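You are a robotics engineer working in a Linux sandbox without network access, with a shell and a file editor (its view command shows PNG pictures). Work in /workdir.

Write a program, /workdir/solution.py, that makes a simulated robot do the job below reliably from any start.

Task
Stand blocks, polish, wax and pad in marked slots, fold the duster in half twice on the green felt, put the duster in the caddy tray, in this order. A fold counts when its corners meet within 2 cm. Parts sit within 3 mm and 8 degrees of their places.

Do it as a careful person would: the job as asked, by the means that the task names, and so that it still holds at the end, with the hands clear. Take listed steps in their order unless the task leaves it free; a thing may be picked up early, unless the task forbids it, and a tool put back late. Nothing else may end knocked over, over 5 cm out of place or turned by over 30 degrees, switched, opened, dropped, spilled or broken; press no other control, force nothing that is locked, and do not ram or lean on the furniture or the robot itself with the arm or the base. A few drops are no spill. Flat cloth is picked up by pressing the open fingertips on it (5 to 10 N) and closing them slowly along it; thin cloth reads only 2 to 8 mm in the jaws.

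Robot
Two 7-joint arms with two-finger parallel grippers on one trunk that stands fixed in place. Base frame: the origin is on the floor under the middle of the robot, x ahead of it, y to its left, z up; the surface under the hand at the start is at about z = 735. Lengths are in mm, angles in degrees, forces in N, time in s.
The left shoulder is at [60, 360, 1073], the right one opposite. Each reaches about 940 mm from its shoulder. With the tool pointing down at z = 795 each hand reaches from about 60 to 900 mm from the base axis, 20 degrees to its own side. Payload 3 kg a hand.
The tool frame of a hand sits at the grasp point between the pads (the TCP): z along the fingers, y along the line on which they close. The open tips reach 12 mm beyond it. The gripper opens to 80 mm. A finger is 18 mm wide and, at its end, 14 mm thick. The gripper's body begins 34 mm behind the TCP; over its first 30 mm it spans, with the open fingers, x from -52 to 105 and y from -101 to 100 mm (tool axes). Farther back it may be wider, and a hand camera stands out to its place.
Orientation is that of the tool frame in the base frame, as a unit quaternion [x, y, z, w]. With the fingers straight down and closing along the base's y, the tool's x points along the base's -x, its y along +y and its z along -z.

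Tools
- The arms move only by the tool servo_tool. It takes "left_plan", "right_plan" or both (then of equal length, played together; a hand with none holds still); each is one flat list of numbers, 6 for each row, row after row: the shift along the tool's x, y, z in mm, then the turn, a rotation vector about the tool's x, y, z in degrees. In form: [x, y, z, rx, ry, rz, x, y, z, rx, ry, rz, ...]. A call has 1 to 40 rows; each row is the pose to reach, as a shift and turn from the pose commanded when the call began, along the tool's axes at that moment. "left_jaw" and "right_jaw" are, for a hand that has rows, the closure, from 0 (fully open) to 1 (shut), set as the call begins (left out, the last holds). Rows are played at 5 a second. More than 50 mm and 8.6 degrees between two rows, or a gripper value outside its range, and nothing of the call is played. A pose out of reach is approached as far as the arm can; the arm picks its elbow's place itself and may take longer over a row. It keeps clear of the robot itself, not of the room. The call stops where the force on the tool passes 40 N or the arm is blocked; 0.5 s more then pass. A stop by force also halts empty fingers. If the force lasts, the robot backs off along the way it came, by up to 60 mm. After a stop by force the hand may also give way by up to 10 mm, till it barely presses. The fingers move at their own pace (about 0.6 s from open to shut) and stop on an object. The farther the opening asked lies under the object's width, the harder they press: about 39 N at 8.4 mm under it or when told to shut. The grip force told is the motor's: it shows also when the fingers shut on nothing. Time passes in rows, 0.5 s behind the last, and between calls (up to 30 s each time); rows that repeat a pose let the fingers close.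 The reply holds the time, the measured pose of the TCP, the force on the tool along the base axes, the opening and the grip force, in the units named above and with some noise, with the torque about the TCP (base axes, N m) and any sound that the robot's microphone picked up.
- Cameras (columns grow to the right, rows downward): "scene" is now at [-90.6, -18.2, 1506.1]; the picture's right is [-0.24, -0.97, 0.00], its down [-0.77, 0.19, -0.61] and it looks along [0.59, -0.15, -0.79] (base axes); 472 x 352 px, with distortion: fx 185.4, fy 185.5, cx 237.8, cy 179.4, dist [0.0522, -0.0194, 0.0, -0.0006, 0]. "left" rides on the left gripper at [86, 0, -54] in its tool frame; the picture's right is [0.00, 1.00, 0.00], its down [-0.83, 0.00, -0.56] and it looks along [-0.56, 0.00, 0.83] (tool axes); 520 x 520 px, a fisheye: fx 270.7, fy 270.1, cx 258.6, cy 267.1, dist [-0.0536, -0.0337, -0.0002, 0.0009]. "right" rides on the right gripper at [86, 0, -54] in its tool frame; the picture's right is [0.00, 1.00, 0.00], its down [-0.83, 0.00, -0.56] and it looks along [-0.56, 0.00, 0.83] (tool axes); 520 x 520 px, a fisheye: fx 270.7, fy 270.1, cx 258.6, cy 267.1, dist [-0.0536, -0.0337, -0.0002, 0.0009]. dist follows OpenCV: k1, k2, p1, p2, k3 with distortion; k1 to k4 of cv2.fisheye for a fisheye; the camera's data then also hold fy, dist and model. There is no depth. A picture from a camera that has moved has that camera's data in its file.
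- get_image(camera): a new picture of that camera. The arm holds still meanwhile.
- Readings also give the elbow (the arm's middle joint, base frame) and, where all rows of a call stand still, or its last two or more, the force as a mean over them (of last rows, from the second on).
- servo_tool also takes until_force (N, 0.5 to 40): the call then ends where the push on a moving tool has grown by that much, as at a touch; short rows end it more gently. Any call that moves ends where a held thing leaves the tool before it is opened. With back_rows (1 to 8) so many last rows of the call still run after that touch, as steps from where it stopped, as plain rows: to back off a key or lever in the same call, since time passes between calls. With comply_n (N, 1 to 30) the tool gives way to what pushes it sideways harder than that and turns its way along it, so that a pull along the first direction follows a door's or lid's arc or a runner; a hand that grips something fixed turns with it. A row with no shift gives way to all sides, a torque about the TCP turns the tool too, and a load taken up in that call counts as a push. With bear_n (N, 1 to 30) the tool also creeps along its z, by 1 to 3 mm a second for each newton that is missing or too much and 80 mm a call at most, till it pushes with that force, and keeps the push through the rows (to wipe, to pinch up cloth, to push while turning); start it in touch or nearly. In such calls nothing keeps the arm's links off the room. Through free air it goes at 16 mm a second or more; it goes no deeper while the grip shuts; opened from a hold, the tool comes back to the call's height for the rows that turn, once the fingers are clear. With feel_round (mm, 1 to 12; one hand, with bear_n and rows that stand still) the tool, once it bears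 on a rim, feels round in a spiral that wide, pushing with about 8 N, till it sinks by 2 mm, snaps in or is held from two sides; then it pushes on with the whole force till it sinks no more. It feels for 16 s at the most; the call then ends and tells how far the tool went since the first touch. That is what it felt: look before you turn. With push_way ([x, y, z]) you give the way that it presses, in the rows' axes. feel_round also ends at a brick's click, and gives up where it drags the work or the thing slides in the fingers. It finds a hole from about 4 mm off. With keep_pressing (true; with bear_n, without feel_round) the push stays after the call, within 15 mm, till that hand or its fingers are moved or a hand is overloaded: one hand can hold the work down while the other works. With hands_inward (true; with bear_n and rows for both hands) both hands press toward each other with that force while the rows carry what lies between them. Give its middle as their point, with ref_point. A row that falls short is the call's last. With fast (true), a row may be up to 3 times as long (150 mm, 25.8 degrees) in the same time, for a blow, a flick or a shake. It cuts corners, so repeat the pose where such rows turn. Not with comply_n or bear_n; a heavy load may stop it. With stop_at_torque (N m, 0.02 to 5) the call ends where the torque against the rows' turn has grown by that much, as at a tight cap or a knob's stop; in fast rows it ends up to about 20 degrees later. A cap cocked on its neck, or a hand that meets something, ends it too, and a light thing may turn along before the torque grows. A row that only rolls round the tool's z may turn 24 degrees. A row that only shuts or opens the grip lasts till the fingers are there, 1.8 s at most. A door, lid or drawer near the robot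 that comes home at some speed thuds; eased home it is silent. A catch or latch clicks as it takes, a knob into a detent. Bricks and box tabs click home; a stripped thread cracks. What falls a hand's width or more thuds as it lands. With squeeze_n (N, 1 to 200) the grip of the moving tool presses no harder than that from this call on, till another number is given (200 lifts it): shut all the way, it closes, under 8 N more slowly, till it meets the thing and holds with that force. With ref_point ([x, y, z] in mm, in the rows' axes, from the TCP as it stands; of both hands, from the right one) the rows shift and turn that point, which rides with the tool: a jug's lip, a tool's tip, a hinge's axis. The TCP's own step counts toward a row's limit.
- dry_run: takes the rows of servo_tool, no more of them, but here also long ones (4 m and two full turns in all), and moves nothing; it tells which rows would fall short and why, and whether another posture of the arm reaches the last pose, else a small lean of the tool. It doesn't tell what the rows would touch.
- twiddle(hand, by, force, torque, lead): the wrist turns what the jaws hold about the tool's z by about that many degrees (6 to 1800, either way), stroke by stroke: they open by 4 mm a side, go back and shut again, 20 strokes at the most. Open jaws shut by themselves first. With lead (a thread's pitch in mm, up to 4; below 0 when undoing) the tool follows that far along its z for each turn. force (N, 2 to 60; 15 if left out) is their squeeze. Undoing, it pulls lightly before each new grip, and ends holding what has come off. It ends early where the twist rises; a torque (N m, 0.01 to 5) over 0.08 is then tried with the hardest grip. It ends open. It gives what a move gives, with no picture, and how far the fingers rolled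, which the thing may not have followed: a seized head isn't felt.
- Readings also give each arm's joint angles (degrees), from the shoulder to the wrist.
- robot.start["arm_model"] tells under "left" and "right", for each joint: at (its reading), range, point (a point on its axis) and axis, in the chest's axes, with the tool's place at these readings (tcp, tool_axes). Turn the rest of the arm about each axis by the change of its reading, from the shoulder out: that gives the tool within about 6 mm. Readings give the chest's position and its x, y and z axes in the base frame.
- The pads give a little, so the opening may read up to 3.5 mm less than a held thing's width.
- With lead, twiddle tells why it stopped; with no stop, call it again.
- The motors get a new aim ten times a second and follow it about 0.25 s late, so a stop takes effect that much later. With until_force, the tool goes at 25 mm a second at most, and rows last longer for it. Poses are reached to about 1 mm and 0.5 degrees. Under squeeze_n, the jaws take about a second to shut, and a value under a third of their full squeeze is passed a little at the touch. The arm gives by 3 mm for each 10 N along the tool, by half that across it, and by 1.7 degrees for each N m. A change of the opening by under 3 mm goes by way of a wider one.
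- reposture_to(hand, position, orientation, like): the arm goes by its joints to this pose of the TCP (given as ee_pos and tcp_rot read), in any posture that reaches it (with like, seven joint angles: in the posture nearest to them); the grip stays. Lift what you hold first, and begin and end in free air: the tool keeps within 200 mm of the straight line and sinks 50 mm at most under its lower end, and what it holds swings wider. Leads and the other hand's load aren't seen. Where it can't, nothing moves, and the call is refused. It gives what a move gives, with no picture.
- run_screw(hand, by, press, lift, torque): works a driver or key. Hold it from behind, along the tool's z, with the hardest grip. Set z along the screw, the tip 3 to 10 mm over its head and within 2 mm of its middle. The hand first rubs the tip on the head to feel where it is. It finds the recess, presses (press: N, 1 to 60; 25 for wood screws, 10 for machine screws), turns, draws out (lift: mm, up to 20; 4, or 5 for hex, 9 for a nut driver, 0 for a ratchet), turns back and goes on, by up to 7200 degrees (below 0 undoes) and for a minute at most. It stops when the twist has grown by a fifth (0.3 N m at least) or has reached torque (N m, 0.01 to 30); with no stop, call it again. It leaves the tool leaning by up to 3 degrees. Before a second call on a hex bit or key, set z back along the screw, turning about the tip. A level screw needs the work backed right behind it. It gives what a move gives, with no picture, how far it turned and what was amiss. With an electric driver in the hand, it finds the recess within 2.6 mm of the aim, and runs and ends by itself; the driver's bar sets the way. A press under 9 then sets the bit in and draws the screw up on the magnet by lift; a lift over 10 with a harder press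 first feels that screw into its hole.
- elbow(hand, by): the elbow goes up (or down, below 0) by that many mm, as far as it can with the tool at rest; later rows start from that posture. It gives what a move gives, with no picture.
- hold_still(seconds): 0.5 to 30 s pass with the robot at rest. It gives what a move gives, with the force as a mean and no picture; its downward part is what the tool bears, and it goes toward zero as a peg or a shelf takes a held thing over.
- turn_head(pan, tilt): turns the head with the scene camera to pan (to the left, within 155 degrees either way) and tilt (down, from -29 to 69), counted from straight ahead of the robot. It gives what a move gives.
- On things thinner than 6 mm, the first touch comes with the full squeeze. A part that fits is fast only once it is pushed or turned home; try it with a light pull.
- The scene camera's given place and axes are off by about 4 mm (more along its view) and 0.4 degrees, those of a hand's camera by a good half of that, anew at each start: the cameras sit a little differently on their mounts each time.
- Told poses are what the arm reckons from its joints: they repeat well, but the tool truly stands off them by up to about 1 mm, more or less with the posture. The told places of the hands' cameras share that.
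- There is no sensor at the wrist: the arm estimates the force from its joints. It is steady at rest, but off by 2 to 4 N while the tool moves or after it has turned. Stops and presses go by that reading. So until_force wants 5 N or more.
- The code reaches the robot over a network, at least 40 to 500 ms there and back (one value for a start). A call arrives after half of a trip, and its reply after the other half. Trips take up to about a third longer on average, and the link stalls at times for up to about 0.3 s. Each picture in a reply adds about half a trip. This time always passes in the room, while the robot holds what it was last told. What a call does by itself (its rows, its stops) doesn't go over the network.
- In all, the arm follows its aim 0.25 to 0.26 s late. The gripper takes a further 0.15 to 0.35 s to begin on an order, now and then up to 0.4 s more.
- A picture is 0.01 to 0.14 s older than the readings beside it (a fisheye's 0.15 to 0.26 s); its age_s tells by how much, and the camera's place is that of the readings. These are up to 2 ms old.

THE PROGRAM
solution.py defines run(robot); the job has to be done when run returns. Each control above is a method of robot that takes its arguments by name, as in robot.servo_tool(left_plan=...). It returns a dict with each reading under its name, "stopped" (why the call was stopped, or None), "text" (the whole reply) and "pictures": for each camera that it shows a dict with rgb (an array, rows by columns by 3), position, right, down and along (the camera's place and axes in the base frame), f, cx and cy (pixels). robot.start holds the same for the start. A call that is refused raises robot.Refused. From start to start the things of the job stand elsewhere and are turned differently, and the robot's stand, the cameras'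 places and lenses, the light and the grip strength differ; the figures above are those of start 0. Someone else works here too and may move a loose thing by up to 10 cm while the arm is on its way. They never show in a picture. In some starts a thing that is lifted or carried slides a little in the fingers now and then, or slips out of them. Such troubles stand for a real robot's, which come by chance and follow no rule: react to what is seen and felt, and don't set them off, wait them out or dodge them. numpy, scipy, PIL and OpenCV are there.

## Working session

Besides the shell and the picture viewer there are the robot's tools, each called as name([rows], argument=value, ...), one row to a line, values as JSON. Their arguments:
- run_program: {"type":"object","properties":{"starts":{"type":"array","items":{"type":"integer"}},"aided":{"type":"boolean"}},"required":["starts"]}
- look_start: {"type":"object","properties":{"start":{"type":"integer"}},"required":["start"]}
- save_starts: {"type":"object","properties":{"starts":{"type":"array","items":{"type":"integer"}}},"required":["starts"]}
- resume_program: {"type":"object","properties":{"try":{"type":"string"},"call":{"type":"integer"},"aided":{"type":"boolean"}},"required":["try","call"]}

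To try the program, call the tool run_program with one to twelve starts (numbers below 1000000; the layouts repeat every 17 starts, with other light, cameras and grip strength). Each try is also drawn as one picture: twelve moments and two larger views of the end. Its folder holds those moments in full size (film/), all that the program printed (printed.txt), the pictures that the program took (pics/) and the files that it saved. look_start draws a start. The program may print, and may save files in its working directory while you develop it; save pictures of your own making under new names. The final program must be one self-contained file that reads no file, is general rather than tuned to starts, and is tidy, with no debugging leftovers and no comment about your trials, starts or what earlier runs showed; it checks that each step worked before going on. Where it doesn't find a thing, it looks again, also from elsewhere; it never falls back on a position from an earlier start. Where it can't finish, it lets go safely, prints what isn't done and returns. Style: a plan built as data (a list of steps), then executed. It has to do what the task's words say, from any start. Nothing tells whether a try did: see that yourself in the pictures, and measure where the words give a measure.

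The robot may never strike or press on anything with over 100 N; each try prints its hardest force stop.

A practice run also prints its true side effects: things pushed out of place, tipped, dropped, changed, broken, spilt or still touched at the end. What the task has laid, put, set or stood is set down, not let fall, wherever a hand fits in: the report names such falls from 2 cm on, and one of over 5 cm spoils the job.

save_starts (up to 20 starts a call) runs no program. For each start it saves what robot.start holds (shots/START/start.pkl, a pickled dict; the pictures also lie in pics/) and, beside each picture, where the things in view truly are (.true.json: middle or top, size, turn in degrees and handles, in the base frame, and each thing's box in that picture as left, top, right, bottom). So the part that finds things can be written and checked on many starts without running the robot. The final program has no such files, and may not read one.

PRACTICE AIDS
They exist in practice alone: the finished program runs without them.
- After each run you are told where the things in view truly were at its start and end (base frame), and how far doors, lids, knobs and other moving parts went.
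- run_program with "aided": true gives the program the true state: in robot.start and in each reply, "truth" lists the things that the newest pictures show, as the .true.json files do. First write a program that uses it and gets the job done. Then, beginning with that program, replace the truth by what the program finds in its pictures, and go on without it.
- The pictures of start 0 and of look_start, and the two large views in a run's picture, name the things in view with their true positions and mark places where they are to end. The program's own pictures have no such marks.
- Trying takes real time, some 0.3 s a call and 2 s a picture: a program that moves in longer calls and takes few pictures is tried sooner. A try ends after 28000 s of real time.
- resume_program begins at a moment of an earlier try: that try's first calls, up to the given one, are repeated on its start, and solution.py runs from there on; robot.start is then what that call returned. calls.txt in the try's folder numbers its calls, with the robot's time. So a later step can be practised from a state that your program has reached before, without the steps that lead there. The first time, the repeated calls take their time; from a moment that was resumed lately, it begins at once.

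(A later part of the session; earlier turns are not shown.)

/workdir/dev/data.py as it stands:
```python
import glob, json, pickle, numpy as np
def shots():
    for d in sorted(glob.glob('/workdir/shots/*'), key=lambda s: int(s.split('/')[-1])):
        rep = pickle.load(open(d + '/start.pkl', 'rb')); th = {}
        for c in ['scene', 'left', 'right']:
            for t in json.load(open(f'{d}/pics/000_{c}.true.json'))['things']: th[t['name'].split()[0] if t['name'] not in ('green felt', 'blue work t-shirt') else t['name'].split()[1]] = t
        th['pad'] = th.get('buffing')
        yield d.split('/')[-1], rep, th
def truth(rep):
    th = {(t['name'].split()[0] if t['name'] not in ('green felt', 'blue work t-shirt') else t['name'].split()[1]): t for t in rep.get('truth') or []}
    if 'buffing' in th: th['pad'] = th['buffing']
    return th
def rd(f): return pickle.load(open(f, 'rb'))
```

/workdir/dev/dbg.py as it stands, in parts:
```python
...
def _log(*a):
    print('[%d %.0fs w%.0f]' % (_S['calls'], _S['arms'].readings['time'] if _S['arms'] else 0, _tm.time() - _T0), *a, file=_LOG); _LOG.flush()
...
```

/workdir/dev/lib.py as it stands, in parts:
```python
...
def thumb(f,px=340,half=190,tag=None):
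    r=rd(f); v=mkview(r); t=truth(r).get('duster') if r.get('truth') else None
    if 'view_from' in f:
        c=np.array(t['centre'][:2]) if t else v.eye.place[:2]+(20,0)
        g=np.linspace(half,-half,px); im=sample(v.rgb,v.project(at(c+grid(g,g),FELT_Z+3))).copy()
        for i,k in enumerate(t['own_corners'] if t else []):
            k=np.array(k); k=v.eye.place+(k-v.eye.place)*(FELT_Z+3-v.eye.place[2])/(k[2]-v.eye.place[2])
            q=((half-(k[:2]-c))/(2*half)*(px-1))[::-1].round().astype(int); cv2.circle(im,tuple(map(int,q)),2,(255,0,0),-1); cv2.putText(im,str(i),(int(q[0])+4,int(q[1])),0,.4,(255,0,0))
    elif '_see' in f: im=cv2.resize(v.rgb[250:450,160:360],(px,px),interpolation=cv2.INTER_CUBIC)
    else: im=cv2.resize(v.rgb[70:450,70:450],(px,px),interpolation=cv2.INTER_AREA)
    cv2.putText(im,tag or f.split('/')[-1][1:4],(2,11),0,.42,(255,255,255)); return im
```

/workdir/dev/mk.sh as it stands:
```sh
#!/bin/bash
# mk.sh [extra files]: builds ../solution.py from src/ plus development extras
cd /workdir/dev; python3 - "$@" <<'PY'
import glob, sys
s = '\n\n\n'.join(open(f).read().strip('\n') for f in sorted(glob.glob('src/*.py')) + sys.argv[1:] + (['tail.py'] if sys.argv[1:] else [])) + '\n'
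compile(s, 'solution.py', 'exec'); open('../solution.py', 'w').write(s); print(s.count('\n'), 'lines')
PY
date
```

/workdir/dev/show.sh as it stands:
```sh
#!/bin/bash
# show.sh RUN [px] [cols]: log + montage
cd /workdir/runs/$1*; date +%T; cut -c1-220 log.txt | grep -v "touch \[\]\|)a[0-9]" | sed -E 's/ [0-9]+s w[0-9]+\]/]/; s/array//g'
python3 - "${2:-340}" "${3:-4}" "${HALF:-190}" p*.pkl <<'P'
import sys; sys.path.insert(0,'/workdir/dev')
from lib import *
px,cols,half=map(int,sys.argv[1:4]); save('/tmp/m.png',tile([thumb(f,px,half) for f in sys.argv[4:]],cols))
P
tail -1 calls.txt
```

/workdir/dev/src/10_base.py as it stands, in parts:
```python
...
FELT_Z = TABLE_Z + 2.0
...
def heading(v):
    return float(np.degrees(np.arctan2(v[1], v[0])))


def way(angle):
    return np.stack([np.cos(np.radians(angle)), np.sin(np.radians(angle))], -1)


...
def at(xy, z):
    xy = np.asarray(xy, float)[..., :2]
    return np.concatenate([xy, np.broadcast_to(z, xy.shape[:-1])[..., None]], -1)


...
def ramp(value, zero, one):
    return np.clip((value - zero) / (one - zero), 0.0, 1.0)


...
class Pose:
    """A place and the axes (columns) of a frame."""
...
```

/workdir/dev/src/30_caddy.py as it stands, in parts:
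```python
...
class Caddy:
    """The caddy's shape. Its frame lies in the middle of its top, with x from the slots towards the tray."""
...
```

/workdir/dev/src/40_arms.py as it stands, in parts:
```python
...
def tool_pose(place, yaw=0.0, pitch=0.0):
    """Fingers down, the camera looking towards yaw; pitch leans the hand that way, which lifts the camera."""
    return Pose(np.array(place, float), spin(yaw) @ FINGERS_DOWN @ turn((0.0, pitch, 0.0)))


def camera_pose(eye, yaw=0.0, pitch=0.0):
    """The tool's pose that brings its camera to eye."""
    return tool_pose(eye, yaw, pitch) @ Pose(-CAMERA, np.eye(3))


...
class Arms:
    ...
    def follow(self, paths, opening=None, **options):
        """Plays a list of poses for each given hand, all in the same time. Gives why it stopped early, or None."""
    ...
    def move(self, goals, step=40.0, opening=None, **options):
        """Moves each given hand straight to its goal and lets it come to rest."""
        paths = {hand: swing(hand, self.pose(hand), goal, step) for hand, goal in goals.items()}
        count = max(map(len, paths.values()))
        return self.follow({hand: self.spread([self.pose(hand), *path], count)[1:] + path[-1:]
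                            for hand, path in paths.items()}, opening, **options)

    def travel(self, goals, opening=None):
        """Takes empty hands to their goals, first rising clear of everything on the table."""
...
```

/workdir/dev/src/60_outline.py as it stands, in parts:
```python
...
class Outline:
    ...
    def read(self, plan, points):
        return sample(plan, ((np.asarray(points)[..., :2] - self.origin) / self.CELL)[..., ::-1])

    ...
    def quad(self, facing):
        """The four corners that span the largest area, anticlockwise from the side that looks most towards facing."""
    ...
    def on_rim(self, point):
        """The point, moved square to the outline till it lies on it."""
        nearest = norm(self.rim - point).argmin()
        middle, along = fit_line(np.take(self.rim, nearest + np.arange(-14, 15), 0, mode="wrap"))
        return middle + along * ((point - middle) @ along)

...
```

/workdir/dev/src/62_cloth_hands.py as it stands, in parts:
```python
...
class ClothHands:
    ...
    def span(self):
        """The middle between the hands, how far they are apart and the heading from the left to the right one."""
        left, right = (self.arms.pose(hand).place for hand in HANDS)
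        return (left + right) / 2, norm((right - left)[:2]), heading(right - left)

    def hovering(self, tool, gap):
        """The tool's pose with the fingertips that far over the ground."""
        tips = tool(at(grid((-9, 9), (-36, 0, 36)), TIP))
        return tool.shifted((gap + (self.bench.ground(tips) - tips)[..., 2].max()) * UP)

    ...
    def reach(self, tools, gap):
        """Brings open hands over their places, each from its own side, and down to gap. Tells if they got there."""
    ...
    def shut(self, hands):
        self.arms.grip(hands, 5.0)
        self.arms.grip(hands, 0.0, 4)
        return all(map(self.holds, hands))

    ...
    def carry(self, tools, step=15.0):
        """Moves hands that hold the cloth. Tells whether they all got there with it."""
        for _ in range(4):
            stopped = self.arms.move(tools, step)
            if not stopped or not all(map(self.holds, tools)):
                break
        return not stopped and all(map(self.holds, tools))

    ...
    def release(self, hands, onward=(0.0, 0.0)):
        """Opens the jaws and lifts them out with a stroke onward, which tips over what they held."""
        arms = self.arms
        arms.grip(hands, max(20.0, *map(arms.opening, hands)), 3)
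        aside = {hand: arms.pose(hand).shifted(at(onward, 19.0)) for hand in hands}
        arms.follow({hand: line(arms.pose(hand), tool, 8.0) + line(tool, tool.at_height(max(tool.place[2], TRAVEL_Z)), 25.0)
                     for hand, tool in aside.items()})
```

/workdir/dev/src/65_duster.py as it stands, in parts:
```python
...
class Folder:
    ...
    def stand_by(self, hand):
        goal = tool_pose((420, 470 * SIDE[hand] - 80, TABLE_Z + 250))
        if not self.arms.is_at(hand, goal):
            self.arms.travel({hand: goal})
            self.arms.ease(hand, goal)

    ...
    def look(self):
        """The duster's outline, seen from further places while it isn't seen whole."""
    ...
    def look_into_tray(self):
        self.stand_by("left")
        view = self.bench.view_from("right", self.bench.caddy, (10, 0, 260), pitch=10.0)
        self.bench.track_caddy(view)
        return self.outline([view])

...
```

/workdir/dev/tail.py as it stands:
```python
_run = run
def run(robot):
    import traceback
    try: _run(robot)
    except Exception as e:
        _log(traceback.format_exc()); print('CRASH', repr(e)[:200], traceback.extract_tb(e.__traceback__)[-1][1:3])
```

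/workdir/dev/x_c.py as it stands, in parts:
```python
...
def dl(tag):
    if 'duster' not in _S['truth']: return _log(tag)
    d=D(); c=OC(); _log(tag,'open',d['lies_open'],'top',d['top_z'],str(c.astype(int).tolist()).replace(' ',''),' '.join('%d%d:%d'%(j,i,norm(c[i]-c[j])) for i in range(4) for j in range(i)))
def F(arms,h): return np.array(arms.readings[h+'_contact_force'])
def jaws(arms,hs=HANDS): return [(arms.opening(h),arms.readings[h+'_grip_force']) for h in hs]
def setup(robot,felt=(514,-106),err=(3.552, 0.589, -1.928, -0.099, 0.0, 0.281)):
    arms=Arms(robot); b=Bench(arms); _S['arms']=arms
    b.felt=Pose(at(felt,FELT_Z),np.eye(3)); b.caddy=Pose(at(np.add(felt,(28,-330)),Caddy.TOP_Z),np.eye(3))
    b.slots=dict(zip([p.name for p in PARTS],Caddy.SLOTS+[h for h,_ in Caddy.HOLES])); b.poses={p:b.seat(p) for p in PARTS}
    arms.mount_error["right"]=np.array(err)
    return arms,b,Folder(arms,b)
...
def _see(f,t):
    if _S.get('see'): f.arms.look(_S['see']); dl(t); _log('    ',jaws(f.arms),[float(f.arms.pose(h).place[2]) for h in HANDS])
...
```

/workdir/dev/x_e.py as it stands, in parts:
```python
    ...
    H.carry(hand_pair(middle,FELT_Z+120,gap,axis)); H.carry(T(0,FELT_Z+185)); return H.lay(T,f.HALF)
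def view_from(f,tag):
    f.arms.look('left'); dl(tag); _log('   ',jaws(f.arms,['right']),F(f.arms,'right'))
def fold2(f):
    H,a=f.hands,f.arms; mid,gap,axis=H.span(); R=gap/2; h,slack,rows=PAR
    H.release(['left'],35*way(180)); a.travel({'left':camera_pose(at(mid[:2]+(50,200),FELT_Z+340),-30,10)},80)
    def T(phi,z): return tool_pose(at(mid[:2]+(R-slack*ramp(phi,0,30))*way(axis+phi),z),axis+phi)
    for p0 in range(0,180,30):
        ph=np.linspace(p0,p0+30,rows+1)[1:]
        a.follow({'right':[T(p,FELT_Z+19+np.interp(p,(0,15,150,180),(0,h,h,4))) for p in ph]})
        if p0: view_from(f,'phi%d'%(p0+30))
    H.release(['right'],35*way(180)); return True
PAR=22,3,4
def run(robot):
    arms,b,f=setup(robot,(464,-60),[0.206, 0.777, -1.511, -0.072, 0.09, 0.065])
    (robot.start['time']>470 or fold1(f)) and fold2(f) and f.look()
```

resume_program(try="058_start45", call=232, aided=true)

```text
start 45: the program ran to its end; ended at 501 s after 20 calls; force stops 0; side effects: duster is still touched; picture: runs/067_start45/film.png
truly, at the start (base frame, mm): purple sanding block middle [378.0, 11.0, 767.0], turned 9.0 degrees; red sanding block middle [509.0, 240.0, 765.0], turned -142.0 degrees; orange sanding block middle [416.0, 279.0, 765.0], turned 173.0 degrees; green sanding block middle [484.0, 55.0, 767.0], turned 94.0 degrees; blue sanding block middle [489.0, 173.0, 765.0], turned -102.0 degrees; polish bottle middle [570.0, 246.0, 782.0], turned -79.0 degrees; wax tin middle [401.0, 190.0, 762.0], turned 154.0 degrees; buffing pad middle [311.0, 203.0, 773.0], turned -74.0 degrees; duster middle [684.0, 224.0, 752.0], its own corners [[620.0, 305.0, 736.0], [704.0, 322.0, 746.0], [693.0, 132.0, 736.0], [584.0, 206.0, 736.0]],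 26% lying open; green felt top [464.0, -56.0, 737.0], turned 90.0 degrees; caddy tray top [576.0, -386.0, 741.0], turned -90.0 degrees; finishing caddy middle [492.0, -386.0, 752.0], turned -90.0 degrees
truly, at the end (base frame, mm): purple sanding block middle [341.0, -292.0, 773.0], turned -90.0 degrees; red sanding block middle [342.0, -339.0, 773.0], turned 90.0 degrees; orange sanding block middle [342.0, -386.0, 773.0], turned 90.0 degrees; green sanding block middle [341.0, -433.0, 773.0], turned 90.0 degrees; blue sanding block middle [342.0, -480.0, 773.0], turned 91.0 degrees; polish bottle middle [420.0, -309.0, 790.0], turned -78.0 degrees; wax tin middle [421.0, -386.0, 770.0], turned 133.0 degrees; buffing pad middle [421.0, -464.0, 781.0], turned -74.0 degrees; duster middle [454.0, -45.0, 739.0], its own corners [[521.0, -195.0, 738.0], [521.0, -188.0, 739.0], [524.0, 105.0, 738.0], [509.0, 86.0, 738.0]], 50% lying open; green felt top [464.0, -56.0, 737.0], turned 90.0 degrees; caddy tray top [576.0, -386.0, 741.0], turned -90.0 degrees; finishing caddy middle [492.0, -386.0, 752.0], turned -90.0 degrees
CRASH Refused('row 1 steps farther than a row can; nothing moved') (53, '_answer')
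```

```bash
cd /workdir/dev && HALF=180 ./show.sh 067 320 4
```

```text
06:25:47
[2] look 0.93 open 0.89 top 750.0 [[372,-189,741],[606,-176,748],[609,112,750],[376,99,745]] 01:234 02:383 12:288 03:288 13:358 23:233
[4] reach True [([-0.4, -0.5,  0.3]), ([ 0.7, -0.6,  0.2])]
[11] shut True ([(1.9, 32.0), (1.9, 32.4)], [([518.,  98., 752.]), ([ 517., -177.,  753.])])
[16] lay True [(1.9, 32.0), (1.9, 32.1)]
[19] Traceback (most recent call last):
  File "solution.py", line 2157, in run
    try: _run(robot)
         ~~~~^^^^^^^
  File "solution.py", line 2151, in run
    (robot.start['time']>470 or fold1(f)) and fold2(f) and f.look()
                                              ~~~~~^^^
  File "solution.py", line 2145, in fold2
    a.follow({'right':[T(p,FELT_Z+19+np.interp(p,(0,15,150,180),(0,h,h,4))) for p in ph]})
    ~~~~~~~~^^^^^^^^^^^^^^^^^^^^^^^^^^^^^^^^^^^^^^^^^^^^^^^^^^^^^^^^^^^^^^^^^^^^^^^^^^^^^^
  File "solution.py", line 806, in follow
    stopped = self.servo(**order)
  File "solution.py", line 2026, in _servo
    rep = self.robot.servo_tool(**order); _note(rep); _S['arms'] = self
           ~~~~~~~~~~~~^^
Refused: row 1 steps farther than a row can; nothing moved

[19] >> CRASH Refused('row 1 steps farther than a row can; nothing moved') (53, '_answer')
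251 501.2 s servo_tool
```

View /tmp/m.png

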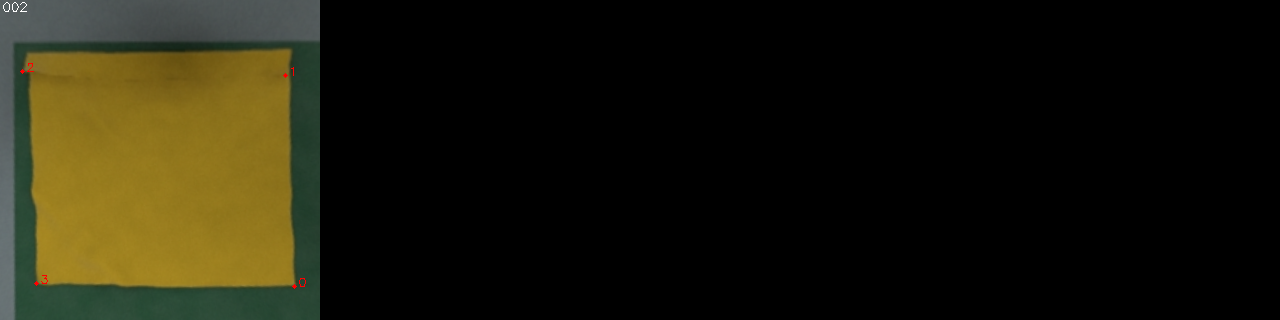

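```bash
cd /workdir/dev && sed -i 's/z),axis+phi)/z),axis+180+phi*160\/180)/' x_e.py && ./mk.sh dbg.py x_c.py x_e.py
```

```text
2159 lines
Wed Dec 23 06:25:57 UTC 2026
```

resume_program(try="067_start45", call=248, aided=true)

```text
start 45: the program ran to its end; ended at 508 s after 11 calls; force stops 0; side effects: duster is still touched; picture: runs/068_start45/film.png
truly, at the start (base frame, mm): purple sanding block middle [378.0, 11.0, 767.0], turned 9.0 degrees; red sanding block middle [509.0, 240.0, 765.0], turned -142.0 degrees; orange sanding block middle [416.0, 279.0, 765.0], turned 173.0 degrees; green sanding block middle [484.0, 55.0, 767.0], turned 94.0 degrees; blue sanding block middle [489.0, 173.0, 765.0], turned -102.0 degrees; polish bottle middle [570.0, 246.0, 782.0], turned -79.0 degrees; wax tin middle [401.0, 190.0, 762.0], turned 154.0 degrees; buffing pad middle [311.0, 203.0, 773.0], turned -74.0 degrees; duster middle [684.0, 224.0, 752.0], its own corners [[620.0, 305.0, 736.0], [704.0, 322.0, 746.0], [693.0, 132.0, 736.0], [584.0, 206.0, 736.0]], 26% lying open; green felt top [464.0, -56.0, 737.0], turned 90.0 degrees; caddy tray top [576.0, -386.0, 741.0], turned -90.0 degrees; finishing caddy middle [492.0, -386.0, 752.0], turned -90.0 degrees
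truly, at the end (base frame, mm): purple sanding block middle [341.0, -292.0, 773.0], turned -90.0 degrees; red sanding block middle [342.0, -339.0, 773.0], turned 90.0 degrees; orange sanding block middle [342.0, -386.0, 773.0], turned 90.0 degrees; green sanding block middle [341.0, -433.0, 773.0], turned 90.0 degrees; blue sanding block middle [342.0, -480.0, 773.0], turned 91.0 degrees; polish bottle middle [420.0, -309.0, 790.0], turned -78.0 degrees; wax tin middle [421.0, -386.0, 770.0], turned 133.0 degrees; buffing pad middle [421.0, -464.0, 781.0], turned -74.0 degrees; duster middle [473.0, -12.0, 745.0], its own corners [[574.0, -105.0, 738.0], [570.0, -58.0, 738.0], [524.0, 105.0, 738.0], [509.0, 86.0, 737.0]], 37% lying open; green felt top [464.0, -56.0, 737.0], turned 90.0 degrees; caddy tray top [576.0, -386.0, 741.0], turned -90.0 degrees; finishing caddy middle [492.0, -386.0, 752.0], turned -90.0 degrees
CRASH Refused('row 1 steps farther than a row can; nothing moved') (53, '_answer')
```

```bash
cd /workdir/dev && HALF=180 ./show.sh 068 340 3
```

```text
06:29:44
[6] phi60 open 0.41 top 778.0 [[521,-195,738],[531,-159,760],[524,105,738],[509,86,737]] 01:43 02:300 12:265 03:281 13:247 23:24
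[6]     [(1.9, 32.4)] [-0.4 -2.9  0.5]
[8] phi90 open 0.37 top 776.0 [[549,-163,745],[556,-115,744],[524,105,738],[509,86,737]] 01:48 02:269 12:222 03:252 13:206 23:24
[8]     [(1.9, 32.1)] [ 0.4 -1.8 -0.7]
[9]    stop:  ['right hand out of reach, approached as far as the arm can: row 3 (row 3: the arm would meet the other arm; short by 3.0 mm and 1.0 degrees)'] [517.   3. 778.] 1.9/32N [ 20   2   8 124  -1  64  -
[10] phi120 open 0.37 top 776.0 [[574,-105,738],[570,-58,738],[524,105,738],[509,86,737]] 01:47 02:215 12:169 03:201 13:156 23:24
[10]     [(1.9, 32.0)] [ 0.8 -1.6 -1.6]
[10] Traceback (most recent call last):
  File "solution.py", line 2157, in run
    try: _run(robot)
         ~~~~^^^^^^^
  File "solution.py", line 2151, in run
    (robot.start['time']>470 or fold1(f)) and fold2(f) and f.look()
                                              ~~~~~^^^
  File "solution.py", line 2145, in fold2
    a.follow({'right':[T(p,FELT_Z+19+np.interp(p,(0,15,150,180),(0,h,h,4))) for p in ph]})
    ~~~~~~~~^^^^^^^^^^^^^^^^^^^^^^^^^^^^^^^^^^^^^^^^^^^^^^^^^^^^^^^^^^^^^^^^^^^^^^^^^^^^^^
  File "solution.py", line 806, in follow
    stopped = self.servo(**order)
  File "solution.py", line 2026, in _servo
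    rep = self.robot.servo_tool(**order); _note(rep); _S['arms'] = self
           ~~~~~~~~~~~~^^
Refused: row 1 steps farther than a row can; nothing moved

[10] >> CRASH Refused('row 1 steps farther than a row can; nothing moved') (53, '_answer')
258 507.6 s get_image
```

View /tmp/m.png

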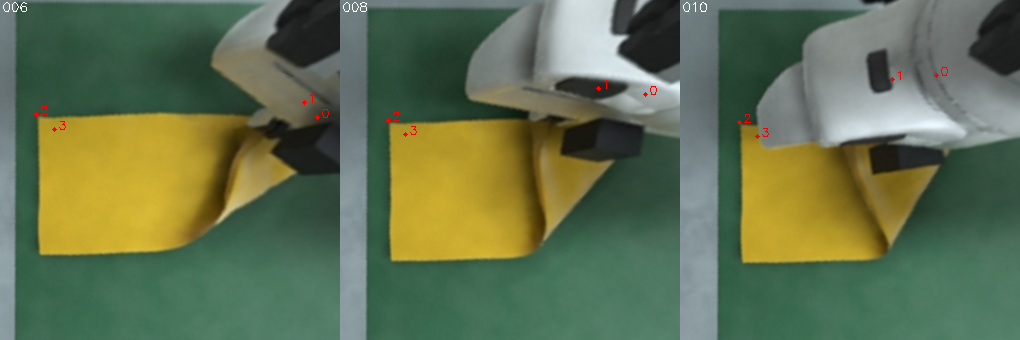

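```bash
cd /workdir/dev && python3 - <<'E'
s=open('x_e.py').read()
s=s.replace("a.travel({'left':camera_pose(at(mid[:2]+(50,200),FELT_Z+340),-30,10)},80)","a.travel({'left':camera_pose(at(mid[:2]+(40,470),FELT_Z+260),-90,20)},80)")
open('x_e.py','w').write(s)
E
./mk.sh dbg.py x_c.py x_e.py
```

```text
2159 lines
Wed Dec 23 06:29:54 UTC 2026
```

resume_program(try="067_start45", call=248, aided=true)

```text
start 45: the program ran to its end; ended at 529 s after 21 calls; force stops 0; side effects: none; picture: runs/069_start45/film.png
truly, at the start (base frame, mm): purple sanding block middle [378.0, 11.0, 767.0], turned 9.0 degrees; red sanding block middle [509.0, 240.0, 765.0], turned -142.0 degrees; orange sanding block middle [416.0, 279.0, 765.0], turned 173.0 degrees; green sanding block middle [484.0, 55.0, 767.0], turned 94.0 degrees; blue sanding block middle [489.0, 173.0, 765.0], turned -102.0 degrees; polish bottle middle [570.0, 246.0, 782.0], turned -79.0 degrees; wax tin middle [401.0, 190.0, 762.0], turned 154.0 degrees; buffing pad middle [311.0, 203.0, 773.0], turned -74.0 degrees; duster middle [684.0, 224.0, 752.0], its own corners [[620.0, 305.0, 736.0], [704.0, 322.0, 746.0], [693.0, 132.0, 736.0], [584.0, 206.0, 736.0]], 26% lying open; green felt top [464.0, -56.0, 737.0], turned 90.0 degrees; caddy tray top [576.0, -386.0, 741.0], turned -90.0 degrees; finishing caddy middle [492.0, -386.0, 752.0], turned -90.0 degrees
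truly, at the end (base frame, mm): purple sanding block middle [341.0, -292.0, 773.0], turned -90.0 degrees; red sanding block middle [342.0, -339.0, 773.0], turned 90.0 degrees; orange sanding block middle [342.0, -386.0, 773.0], turned 90.0 degrees; green sanding block middle [341.0, -433.0, 773.0], turned 90.0 degrees; blue sanding block middle [342.0, -480.0, 773.0], turned 91.0 degrees; polish bottle middle [420.0, -309.0, 790.0], turned -78.0 degrees; wax tin middle [421.0, -386.0, 770.0], turned 133.0 degrees; buffing pad middle [421.0, -464.0, 781.0], turned -74.0 degrees; duster middle [450.0, 33.0, 741.0], its own corners [[516.0, 102.0, 741.0], [486.0, 111.0, 743.0], [513.0, 113.0, 738.0], [509.0, 86.0, 737.0]], 27% lying open; green felt top [464.0, -56.0, 737.0], turned 90.0 degrees; caddy tray top [576.0, -386.0, 741.0], turned -90.0 degrees; finishing caddy middle [492.0, -386.0, 752.0], turned -90.0 degrees
```

```bash
cd /workdir/dev && HALF=180 ./show.sh 069 340 3
```

```text
06:32:03
[6] phi60 open 0.41 top 777.0 [[521,-195,738],[530,-160,760],[524,105,738],[509,86,737]] 01:42 02:300 12:265 03:281 13:247 23:24
[6]     [(1.9, 32.4)] [-0.2 -2.3  0.5]
[8] phi90 open 0.38 top 777.0 [[548,-164,744],[558,-102,740],[524,105,738],[509,86,737]] 01:62 02:270 12:209 03:253 13:194 23:24
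[8]     [(1.9, 32.1)] [-0.4 -1.7 -0.9]
[10] phi120 open 0.36 top 776.0 [[580,-80,740],[565,-16,738],[524,105,738],[509,86,737]] 01:65 02:193 12:127 03:180 13:116 23:24
[10]     [(1.9, 32.0)] [ 0.2 -1.5 -0.8]
[12] phi150 open 0.32 top 776.0 [[572,26,739],[525,72,744],[521,107,738],[509,86,738]] 01:65 02:95 12:35 03:87 13:22 23:24
[12]     [(1.9, 31.9)] [-0.5 -1.7 -0.5]
[14] phi180 open 0.27 top 758.0 [[515,103,742],[485,112,741],[513,113,738],[509,86,737]] 01:31 02:10 12:28 03:18 13:35 23:27
[14]     [(1.9, 31.9)] [ 0.5 -0.8 -0.3]
[19] unwind (right, None) -> None [-2.8, -22.5, 2.9, 149.3, 1.1, 53.2, -0.7]
[21] look 0.28 open 0.27 top 759.0 [[516,102,741],[486,111,743],[513,113,738],[509,86,737]] 01:31 02:11 12:27 03:17 13:34 23:27
269 528.4 s get_image
```

View /tmp/m.png

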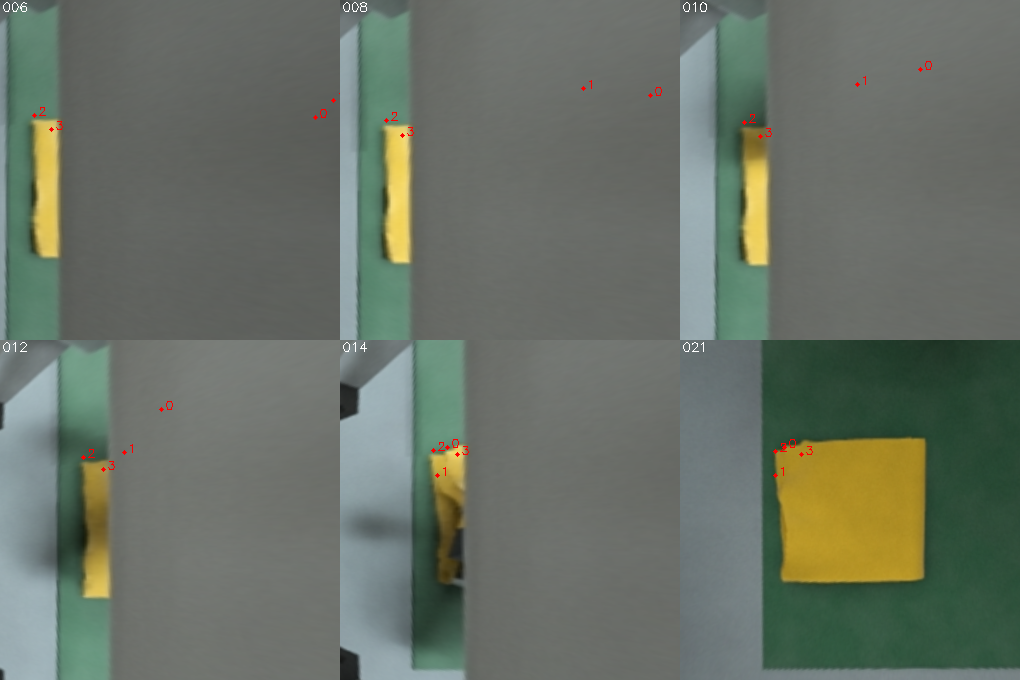

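```bash
cd /workdir/dev; python3 - <<'E'
s=open('x_e.py').read()
s=s.replace("(40,470),FELT_Z+260),-90,20)","(40,470),FELT_Z+260),-90,-15)")
s=s.replace("def view_from(f,tag):\n    f.arms.look('left'); dl(tag); _log('   ',jaws(f.arms,['right']),F(f.arms,'right'))","def vf(f,tag):\n    f.arms.look('right'); dl(tag)")
s=s.replace("range(0,180,30)","range(0,180,15)").replace("p0+30","p0+15").replace("if p0: view_from(","if p0 in (15,30,45,60,75,105,135,165): vf(").replace("PAR=22,3,4","PAR=22,3,2")
open('x_e.py','w').write(s)
E
./mk.sh dbg.py x_c.py x_e.py
```

```text
2159 lines
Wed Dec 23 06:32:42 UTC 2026
```

resume_program(try="067_start45", call=248, aided=true)

```text
start 45: the program ran to its end; ended at 533 s after 30 calls; force stops 0; side effects: none; picture: runs/070_start45/film.png
truly, at the start (base frame, mm): purple sanding block middle [378.0, 11.0, 767.0], turned 9.0 degrees; red sanding block middle [509.0, 240.0, 765.0], turned -142.0 degrees; orange sanding block middle [416.0, 279.0, 765.0], turned 173.0 degrees; green sanding block middle [484.0, 55.0, 767.0], turned 94.0 degrees; blue sanding block middle [489.0, 173.0, 765.0], turned -102.0 degrees; polish bottle middle [570.0, 246.0, 782.0], turned -79.0 degrees; wax tin middle [401.0, 190.0, 762.0], turned 154.0 degrees; buffing pad middle [311.0, 203.0, 773.0], turned -74.0 degrees; duster middle [684.0, 224.0, 752.0], its own corners [[620.0, 305.0, 736.0], [704.0, 322.0, 746.0], [693.0, 132.0, 736.0], [584.0, 206.0, 736.0]], 26% lying open; green felt top [464.0, -56.0, 737.0], turned 90.0 degrees; caddy tray top [576.0, -386.0, 741.0], turned -90.0 degrees; finishing caddy middle [492.0, -386.0, 752.0], turned -90.0 degrees
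truly, at the end (base frame, mm): purple sanding block middle [341.0, -292.0, 773.0], turned -90.0 degrees; red sanding block middle [342.0, -339.0, 773.0], turned 90.0 degrees; orange sanding block middle [342.0, -386.0, 773.0], turned 90.0 degrees; green sanding block middle [341.0, -433.0, 773.0], turned 90.0 degrees; blue sanding block middle [342.0, -480.0, 773.0], turned 91.0 degrees; polish bottle middle [420.0, -309.0, 790.0], turned -78.0 degrees; wax tin middle [421.0, -386.0, 770.0], turned 133.0 degrees; buffing pad middle [421.0, -464.0, 781.0], turned -74.0 degrees; duster middle [450.0, 34.0, 740.0], its own corners [[520.0, 102.0, 745.0], [509.0, 106.0, 741.0], [513.0, 114.0, 738.0], [509.0, 86.0, 737.0]], 28% lying open; green felt top [464.0, -56.0, 737.0], turned 90.0 degrees; caddy tray top [576.0, -386.0, 741.0], turned -90.0 degrees; finishing caddy middle [492.0, -386.0, 752.0], turned -90.0 degrees
```

```bash
cd /workdir/dev && sed -i 's/else: im=cv2.resize(v.rgb\[70:450,70:450\]/else: im=cv2.resize(v.rgb/' lib.py && HALF=110 ./show.sh 070 400 3
```

```text
06:35:10
[6] phi30 open 0.45 top 775.0 [[521,-195,738],[517,-186,739],[524,105,738],[509,86,738]] 01:9 02:300 12:291 03:281 13:272 23:24
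[8] phi45 open 0.43 top 776.0 [[521,-195,738],[517,-179,749],[524,105,738],[509,86,737]] 01:19 02:300 12:284 03:281 13:265 23:24
[10] phi60 open 0.41 top 777.0 [[521,-195,738],[525,-166,760],[524,105,738],[509,86,737]] 01:36 02:300 12:271 03:281 13:253 23:24
[12] phi75 open 0.39 top 777.0 [[522,-195,738],[540,-152,758],[524,105,738],[509,86,737]] 01:50 02:300 12:258 03:281 13:240 23:24
[14] phi90 open 0.37 top 777.0 [[548,-167,748],[555,-127,746],[524,105,738],[509,86,737]] 01:40 02:273 12:234 03:256 13:218 23:24
[17] phi120 open 0.36 top 776.0 [[583,-79,739],[576,-48,738],[524,105,738],[509,86,737]] 01:31 02:193 12:161 03:180 13:149 23:24
[20] phi150 open 0.32 top 776.0 [[573,24,738],[563,34,738],[522,106,738],[509,86,737]] 01:14 02:96 12:82 03:89 13:74 23:23
[23] phi180 open 0.26 top 758.0 [[518,104,744],[508,106,741],[513,114,738],[509,86,737]] 01:10 02:12 12:9 03:21 13:20 23:28
[28] unwind (right, None) -> None [-3.9, -22.5, 3.8, 149.2, 2.0, 53.4, -1.5]
[30] look 0.28 open 0.28 top 759.0 [[520,102,745],[509,106,741],[513,114,738],[509,86,737]] 01:12 02:15 12:9 03:21 13:20 23:28
278 532.4 s get_image
```

View /tmp/m.png

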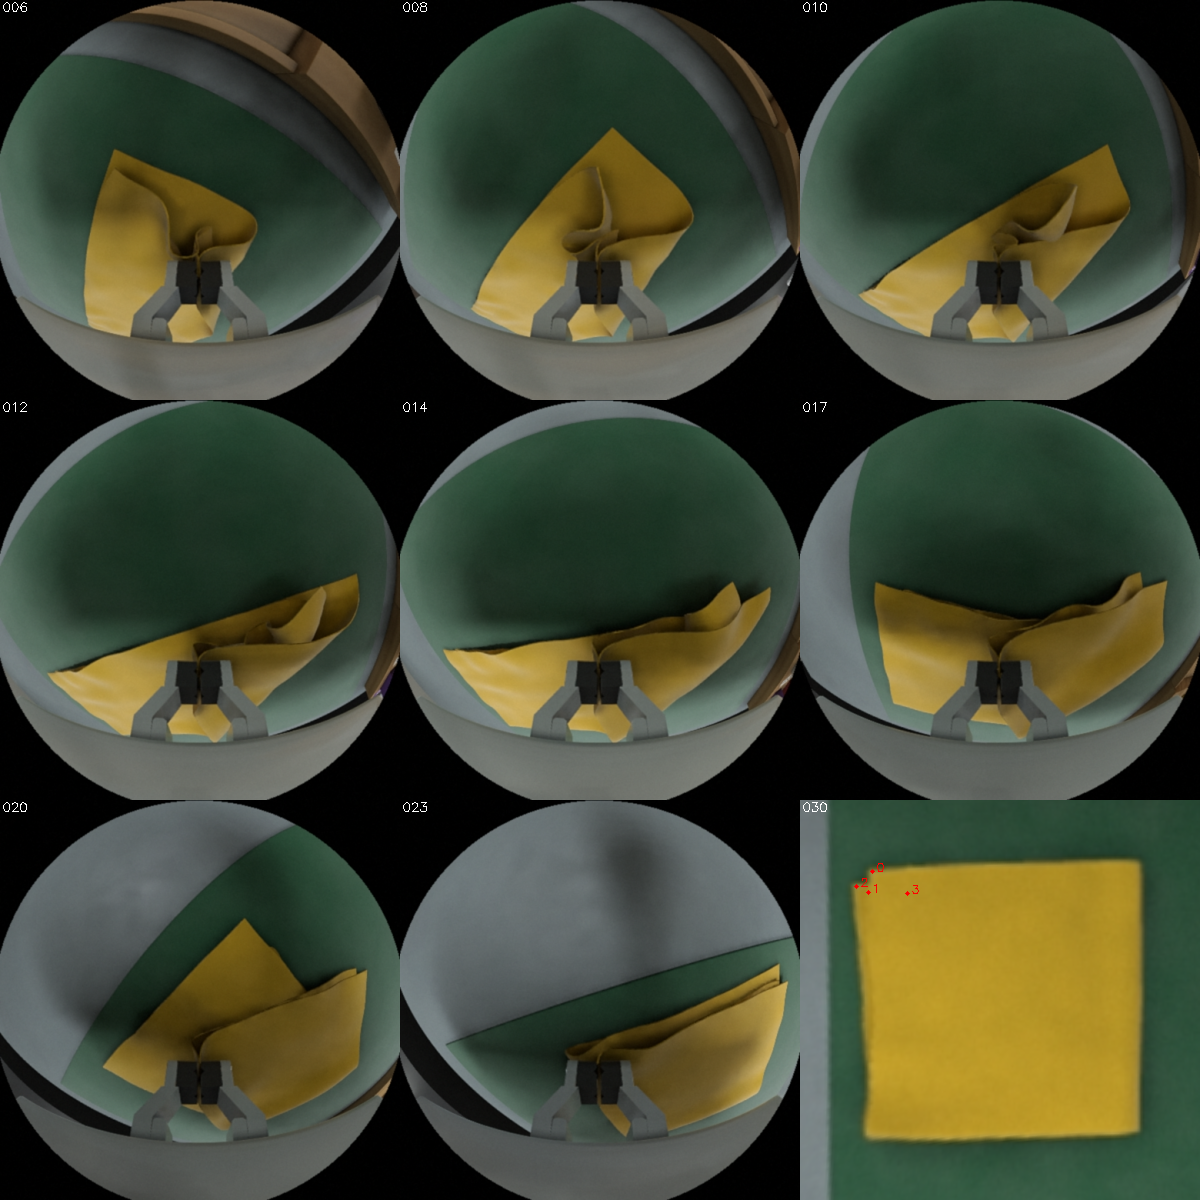

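```bash
cd /workdir/dev && python3 - <<'E'
s=open('x_e.py').read()
a=s.index("def fold2"); b=s.index("def run(")
s=s[:a]+'''def fold2(f):
    H,a=f.hands,f.arms; mid,gap,axis=H.span(); R=gap/2; phis,hs,slack,step,stops=PAR
    H.release(['left'],35*way(180)); f.stand_by('left')
    def T(phi):
        h=np.interp(phi,phis,hs); r=np.sqrt(R*R-h*h)-slack*ramp(phi,0,30)*ramp(phi,185,150)
        return tool_pose(at(mid[:2]+r*way(axis+phi),FELT_Z+19+h),axis+180+phi*160/180)
    for p0,p1 in zip((0,*stops),(*stops,180)):
        a.follow({'right':[T(p) for p in np.linspace(p0,p1,int(np.ceil((p1-p0)/step))+1)[1:]]},**(dict(fast=True) if step>9 else {})); vf(f,'phi%d'%p1)
    H.release(['right'],35*way(180)); return True
PAR=(0,8,25,60,110,160,180),(0,30,60,60,30,22,4),6,7.5,(30,60,90,120)
'''+s[b:]
open('x_e.py','w').write(s)
E
./mk.sh dbg.py x_c.py x_e.py; sed -i 's/else: im=cv2.resize(v.rgb,/else: im=cv2.resize(v.rgb[100:500,100:500],/' lib.py
```

```text
2159 lines
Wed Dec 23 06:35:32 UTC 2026
```

resume_program(try="067_start45", call=248, aided=true)

```text
start 45: the program ran to its end; ended at 525 s after 19 calls; force stops 0; side effects: none; picture: runs/071_start45/film.png
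truly, at the start (base frame, mm): purple sanding block middle [378.0, 11.0, 767.0], turned 9.0 degrees; red sanding block middle [509.0, 240.0, 765.0], turned -142.0 degrees; orange sanding block middle [416.0, 279.0, 765.0], turned 173.0 degrees; green sanding block middle [484.0, 55.0, 767.0], turned 94.0 degrees; blue sanding block middle [489.0, 173.0, 765.0], turned -102.0 degrees; polish bottle middle [570.0, 246.0, 782.0], turned -79.0 degrees; wax tin middle [401.0, 190.0, 762.0], turned 154.0 degrees; buffing pad middle [311.0, 203.0, 773.0], turned -74.0 degrees; duster middle [684.0, 224.0, 752.0], its own corners [[620.0, 305.0, 736.0], [704.0, 322.0, 746.0], [693.0, 132.0, 736.0], [584.0, 206.0, 736.0]], 26% lying open; green felt top [464.0, -56.0, 737.0], turned 90.0 degrees; caddy tray top [576.0, -386.0, 741.0], turned -90.0 degrees; finishing caddy middle [492.0, -386.0, 752.0], turned -90.0 degrees
truly, at the end (base frame, mm): purple sanding block middle [341.0, -292.0, 773.0], turned -90.0 degrees; red sanding block middle [342.0, -339.0, 773.0], turned 90.0 degrees; orange sanding block middle [342.0, -386.0, 773.0], turned 90.0 degrees; green sanding block middle [341.0, -433.0, 773.0], turned 90.0 degrees; blue sanding block middle [342.0, -480.0, 773.0], turned 91.0 degrees; polish bottle middle [420.0, -309.0, 790.0], turned -78.0 degrees; wax tin middle [421.0, -386.0, 770.0], turned 133.0 degrees; buffing pad middle [421.0, -464.0, 781.0], turned -74.0 degrees; duster middle [451.0, 34.0, 740.0], its own corners [[518.0, 107.0, 744.0], [509.0, 103.0, 742.0], [522.0, 107.0, 738.0], [509.0, 86.0, 737.0]], 25% lying open; green felt top [464.0, -56.0, 737.0], turned 90.0 degrees; caddy tray top [576.0, -386.0, 741.0], turned -90.0 degrees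; finishing caddy middle [492.0, -386.0, 752.0], turned -90.0 degrees
```

```bash
cd /workdir/dev && HALF=110 ./show.sh 071 250 6; cp /tmp/m.png /tmp/a.png; sed -i 's/^PAR=.*/PAR=(0,8,25,60,110,160,180),(0,25,45,45,35,22,4),6,26,(25,)/' x_e.py; ./mk.sh dbg.py x_c.py x_e.py
```

```text
06:37:58
[5] phi30 open 0.43 top 814.0 [[520,-195,738],[519,-187,739],[524,105,738],[509,86,738]] 01:8 02:300 12:292 03:281 13:273 23:24
[7] phi60 open 0.39 top 813.0 [[520,-195,738],[517,-186,743],[524,105,738],[509,86,738]] 01:10 02:300 12:291 03:281 13:272 23:24
[9] phi90 open 0.36 top 795.0 [[555,-152,747],[544,-143,741],[524,105,738],[509,86,738]] 01:15 02:259 12:248 03:242 13:231 23:24
[11] phi120 open 0.35 top 782.0 [[581,-70,739],[572,-66,738],[524,105,738],[509,86,738]] 01:9 02:184 12:177 03:171 13:164 23:24
[13] phi180 open 0.25 top 760.0 [[518,107,744],[508,103,742],[522,107,738],[509,86,737]] 01:10 02:7 12:15 03:23 13:17 23:24
[17] unwind (right, None) -> None [-3.0, -22.6, 3.0, 149.4, 1.3, 53.1, -1.0]
[19] look 0.27 open 0.25 top 753.0 [[518,107,744],[509,103,742],[522,107,738],[509,86,737]] 01:10 02:7 12:14 03:23 13:17 23:24
267 524.4 s get_image
2159 lines
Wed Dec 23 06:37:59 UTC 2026
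```

resume_program(try="067_start45", call=248, aided=true)

```text
start 45: the program ran to its end; ended at 518 s after 13 calls; force stops 0; side effects: none; picture: runs/072_start45/film.png
truly, at the start (base frame, mm): purple sanding block middle [378.0, 11.0, 767.0], turned 9.0 degrees; red sanding block middle [509.0, 240.0, 765.0], turned -142.0 degrees; orange sanding block middle [416.0, 279.0, 765.0], turned 173.0 degrees; green sanding block middle [484.0, 55.0, 767.0], turned 94.0 degrees; blue sanding block middle [489.0, 173.0, 765.0], turned -102.0 degrees; polish bottle middle [570.0, 246.0, 782.0], turned -79.0 degrees; wax tin middle [401.0, 190.0, 762.0], turned 154.0 degrees; buffing pad middle [311.0, 203.0, 773.0], turned -74.0 degrees; duster middle [684.0, 224.0, 752.0], its own corners [[620.0, 305.0, 736.0], [704.0, 322.0, 746.0], [693.0, 132.0, 736.0], [584.0, 206.0, 736.0]], 26% lying open; green felt top [464.0, -56.0, 737.0], turned 90.0 degrees; caddy tray top [576.0, -386.0, 741.0], turned -90.0 degrees; finishing caddy middle [492.0, -386.0, 752.0], turned -90.0 degrees
truly, at the end (base frame, mm): purple sanding block middle [341.0, -292.0, 773.0], turned -90.0 degrees; red sanding block middle [342.0, -339.0, 773.0], turned 90.0 degrees; orange sanding block middle [342.0, -386.0, 773.0], turned 90.0 degrees; green sanding block middle [341.0, -433.0, 773.0], turned 90.0 degrees; blue sanding block middle [342.0, -480.0, 773.0], turned 91.0 degrees; polish bottle middle [420.0, -309.0, 790.0], turned -78.0 degrees; wax tin middle [421.0, -386.0, 770.0], turned 133.0 degrees; buffing pad middle [421.0, -464.0, 781.0], turned -74.0 degrees; duster middle [447.0, 35.0, 742.0], its own corners [[518.0, 99.0, 744.0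], [511.0, 90.0, 741.0], [511.0, 116.0, 738.0], [508.0, 88.0, 737.0]], 27% lying open; green felt top [464.0, -56.0, 737.0], turned 90.0 degrees; caddy tray top [576.0, -386.0, 741.0], turned -90.0 degrees; finishing caddy middle [492.0, -386.0, 752.0], turned -90.0 degrees
```

```bash
cd /workdir/dev && HALF=110 ./show.sh 072 250 6; cat > st.py <<'E'
import cv2,numpy as np,sys
ims=[cv2.imread('/tmp/%s.png'%n) for n in sys.argv[1:]]; w=max(i.shape[1] for i in ims)
cv2.imwrite('/tmp/m.png',np.vstack([np.pad(i,((0,0),(0,w-i.shape[1]),(0,0))) for i in ims]))
E
python3 st.py a m
```

```text
06:40:09
[5] phi25 open 0.45 top 798.0 [[521,-195,738],[520,-186,739],[524,105,738],[509,86,738]] 01:9 02:300 12:291 03:281 13:272 23:24
[7] phi180 open 0.27 top 768.0 [[518,98,744],[511,90,741],[511,116,738],[508,88,737]] 01:11 02:20 12:26 03:15 13:5 23:28
[11] unwind (right, None) -> None [-2.6, -22.5, 2.6, 149.4, 1.5, 53.0, -1.3]
[13] look 0.27 open 0.27 top 767.0 [[518,99,744],[511,90,741],[511,116,738],[508,88,737]] 01:11 02:19 12:26 03:16 13:5 23:28
261 518.3 s get_image
```

View /tmp/m.png

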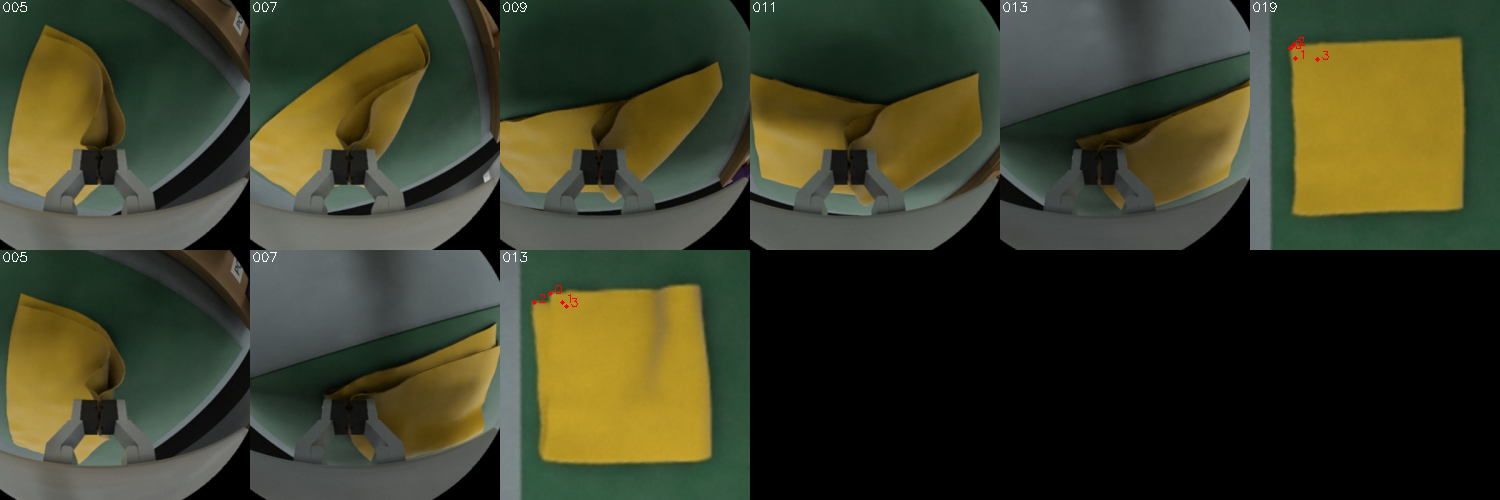

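```bash
cd /workdir/dev; cp x_e.py x_e4_roll.py; cat > x_e.py <<'E'
def put(f):
    H,a=f.hands,f.arms; o=f.look(); tray=f.bench.caddy@Pose(Caddy.TRAY,np.eye(3))
    first,second=(c.tip for c in o.quad(-90)[:2]); fold,yaw=o.on_rim((first+second)/2),heading(second-first)
    tool=lambda b,z=0.0: tool_pose(at(fold+b*way(yaw-90),z),yaw); _S['see']='right'; _log(fold,yaw)
    H.reach({'right':tool(0)},6.0); _see(f,'down')
    for b,w,g in ((-8.5,22,6),(-11.5,14,7),(-14.5,5,8)):
        a.move({'right':H.hovering(tool(b),g)},10.0,w)
        if w==14: _see(f,'w14')
    if not H.shut(['right']): return
    for i,p in enumerate([tool(10,FELT_Z+48),*(tray@tool_pose((0,y,z)) for y,z in ((170,59),(60,59),(-10,44),(-65,21)))]):
        H.carry({'right':p},14.0)
        if i in (1,4): _see(f,'p%d'%i)
    H.release(['right'],-20*tray.axes[:2,1]); f.look_into_tray()
def run(robot):
    arms,b,f=setup(robot,(464,-56),[0.206, 0.777, -1.511, -0.072, 0.09, 0.065]); put(f)
E
./mk.sh dbg.py x_c.py x_e.py
```

```text
2152 lines
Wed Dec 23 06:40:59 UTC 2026
```

resume_program(try="071_start45", call=267, aided=true)

```text
start 45: the program ran to its end; ended at 537 s after 12 calls; force stops 0; side effects: duster is still touched; picture: runs/073_start45/film.png
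truly, at the start (base frame, mm): purple sanding block middle [378.0, 11.0, 767.0], turned 9.0 degrees; red sanding block middle [509.0, 240.0, 765.0], turned -142.0 degrees; orange sanding block middle [416.0, 279.0, 765.0], turned 173.0 degrees; green sanding block middle [484.0, 55.0, 767.0], turned 94.0 degrees; blue sanding block middle [489.0, 173.0, 765.0], turned -102.0 degrees; polish bottle middle [570.0, 246.0, 782.0], turned -79.0 degrees; wax tin middle [401.0, 190.0, 762.0], turned 154.0 degrees; buffing pad middle [311.0, 203.0, 773.0], turned -74.0 degrees; duster middle [684.0, 224.0, 752.0], its own corners [[620.0, 305.0, 736.0], [704.0, 322.0, 746.0], [693.0, 132.0, 736.0], [584.0, 206.0, 736.0]], 26% lying open; green felt top [464.0, -56.0, 737.0], turned 90.0 degrees; caddy tray top [576.0, -386.0, 741.0], turned -90.0 degrees; finishing caddy middle [492.0, -386.0, 752.0], turned -90.0 degrees
truly, at the end (base frame, mm): purple sanding block middle [341.0, -292.0, 773.0], turned -90.0 degrees; red sanding block middle [342.0, -339.0, 773.0], turned 90.0 degrees; orange sanding block middle [342.0, -386.0, 773.0], turned 90.0 degrees; green sanding block middle [341.0, -433.0, 773.0], turned 90.0 degrees; blue sanding block middle [342.0, -480.0, 773.0], turned 91.0 degrees; polish bottle middle [420.0, -309.0, 790.0], turned -78.0 degrees; wax tin middle [421.0, -386.0, 770.0], turned 133.0 degrees; buffing pad middle [421.0, -464.0, 781.0], turned -74.0 degrees; duster middle [451.0, 33.0, 740.0], its own corners [[518.0, 105.0, 744.0], [509.0, 103.0, 742.0], [522.0, 107.0, 738.0], [509.0, 86.0, 737.0]], 26% lying open; green felt top [464.0, -56.0, 737.0], turned 90.0 degrees; caddy tray top [576.0, -386.0, 741.0], turned -90.0 degrees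; finishing caddy middle [492.0, -386.0, 752.0], turned -90.0 degrees
```

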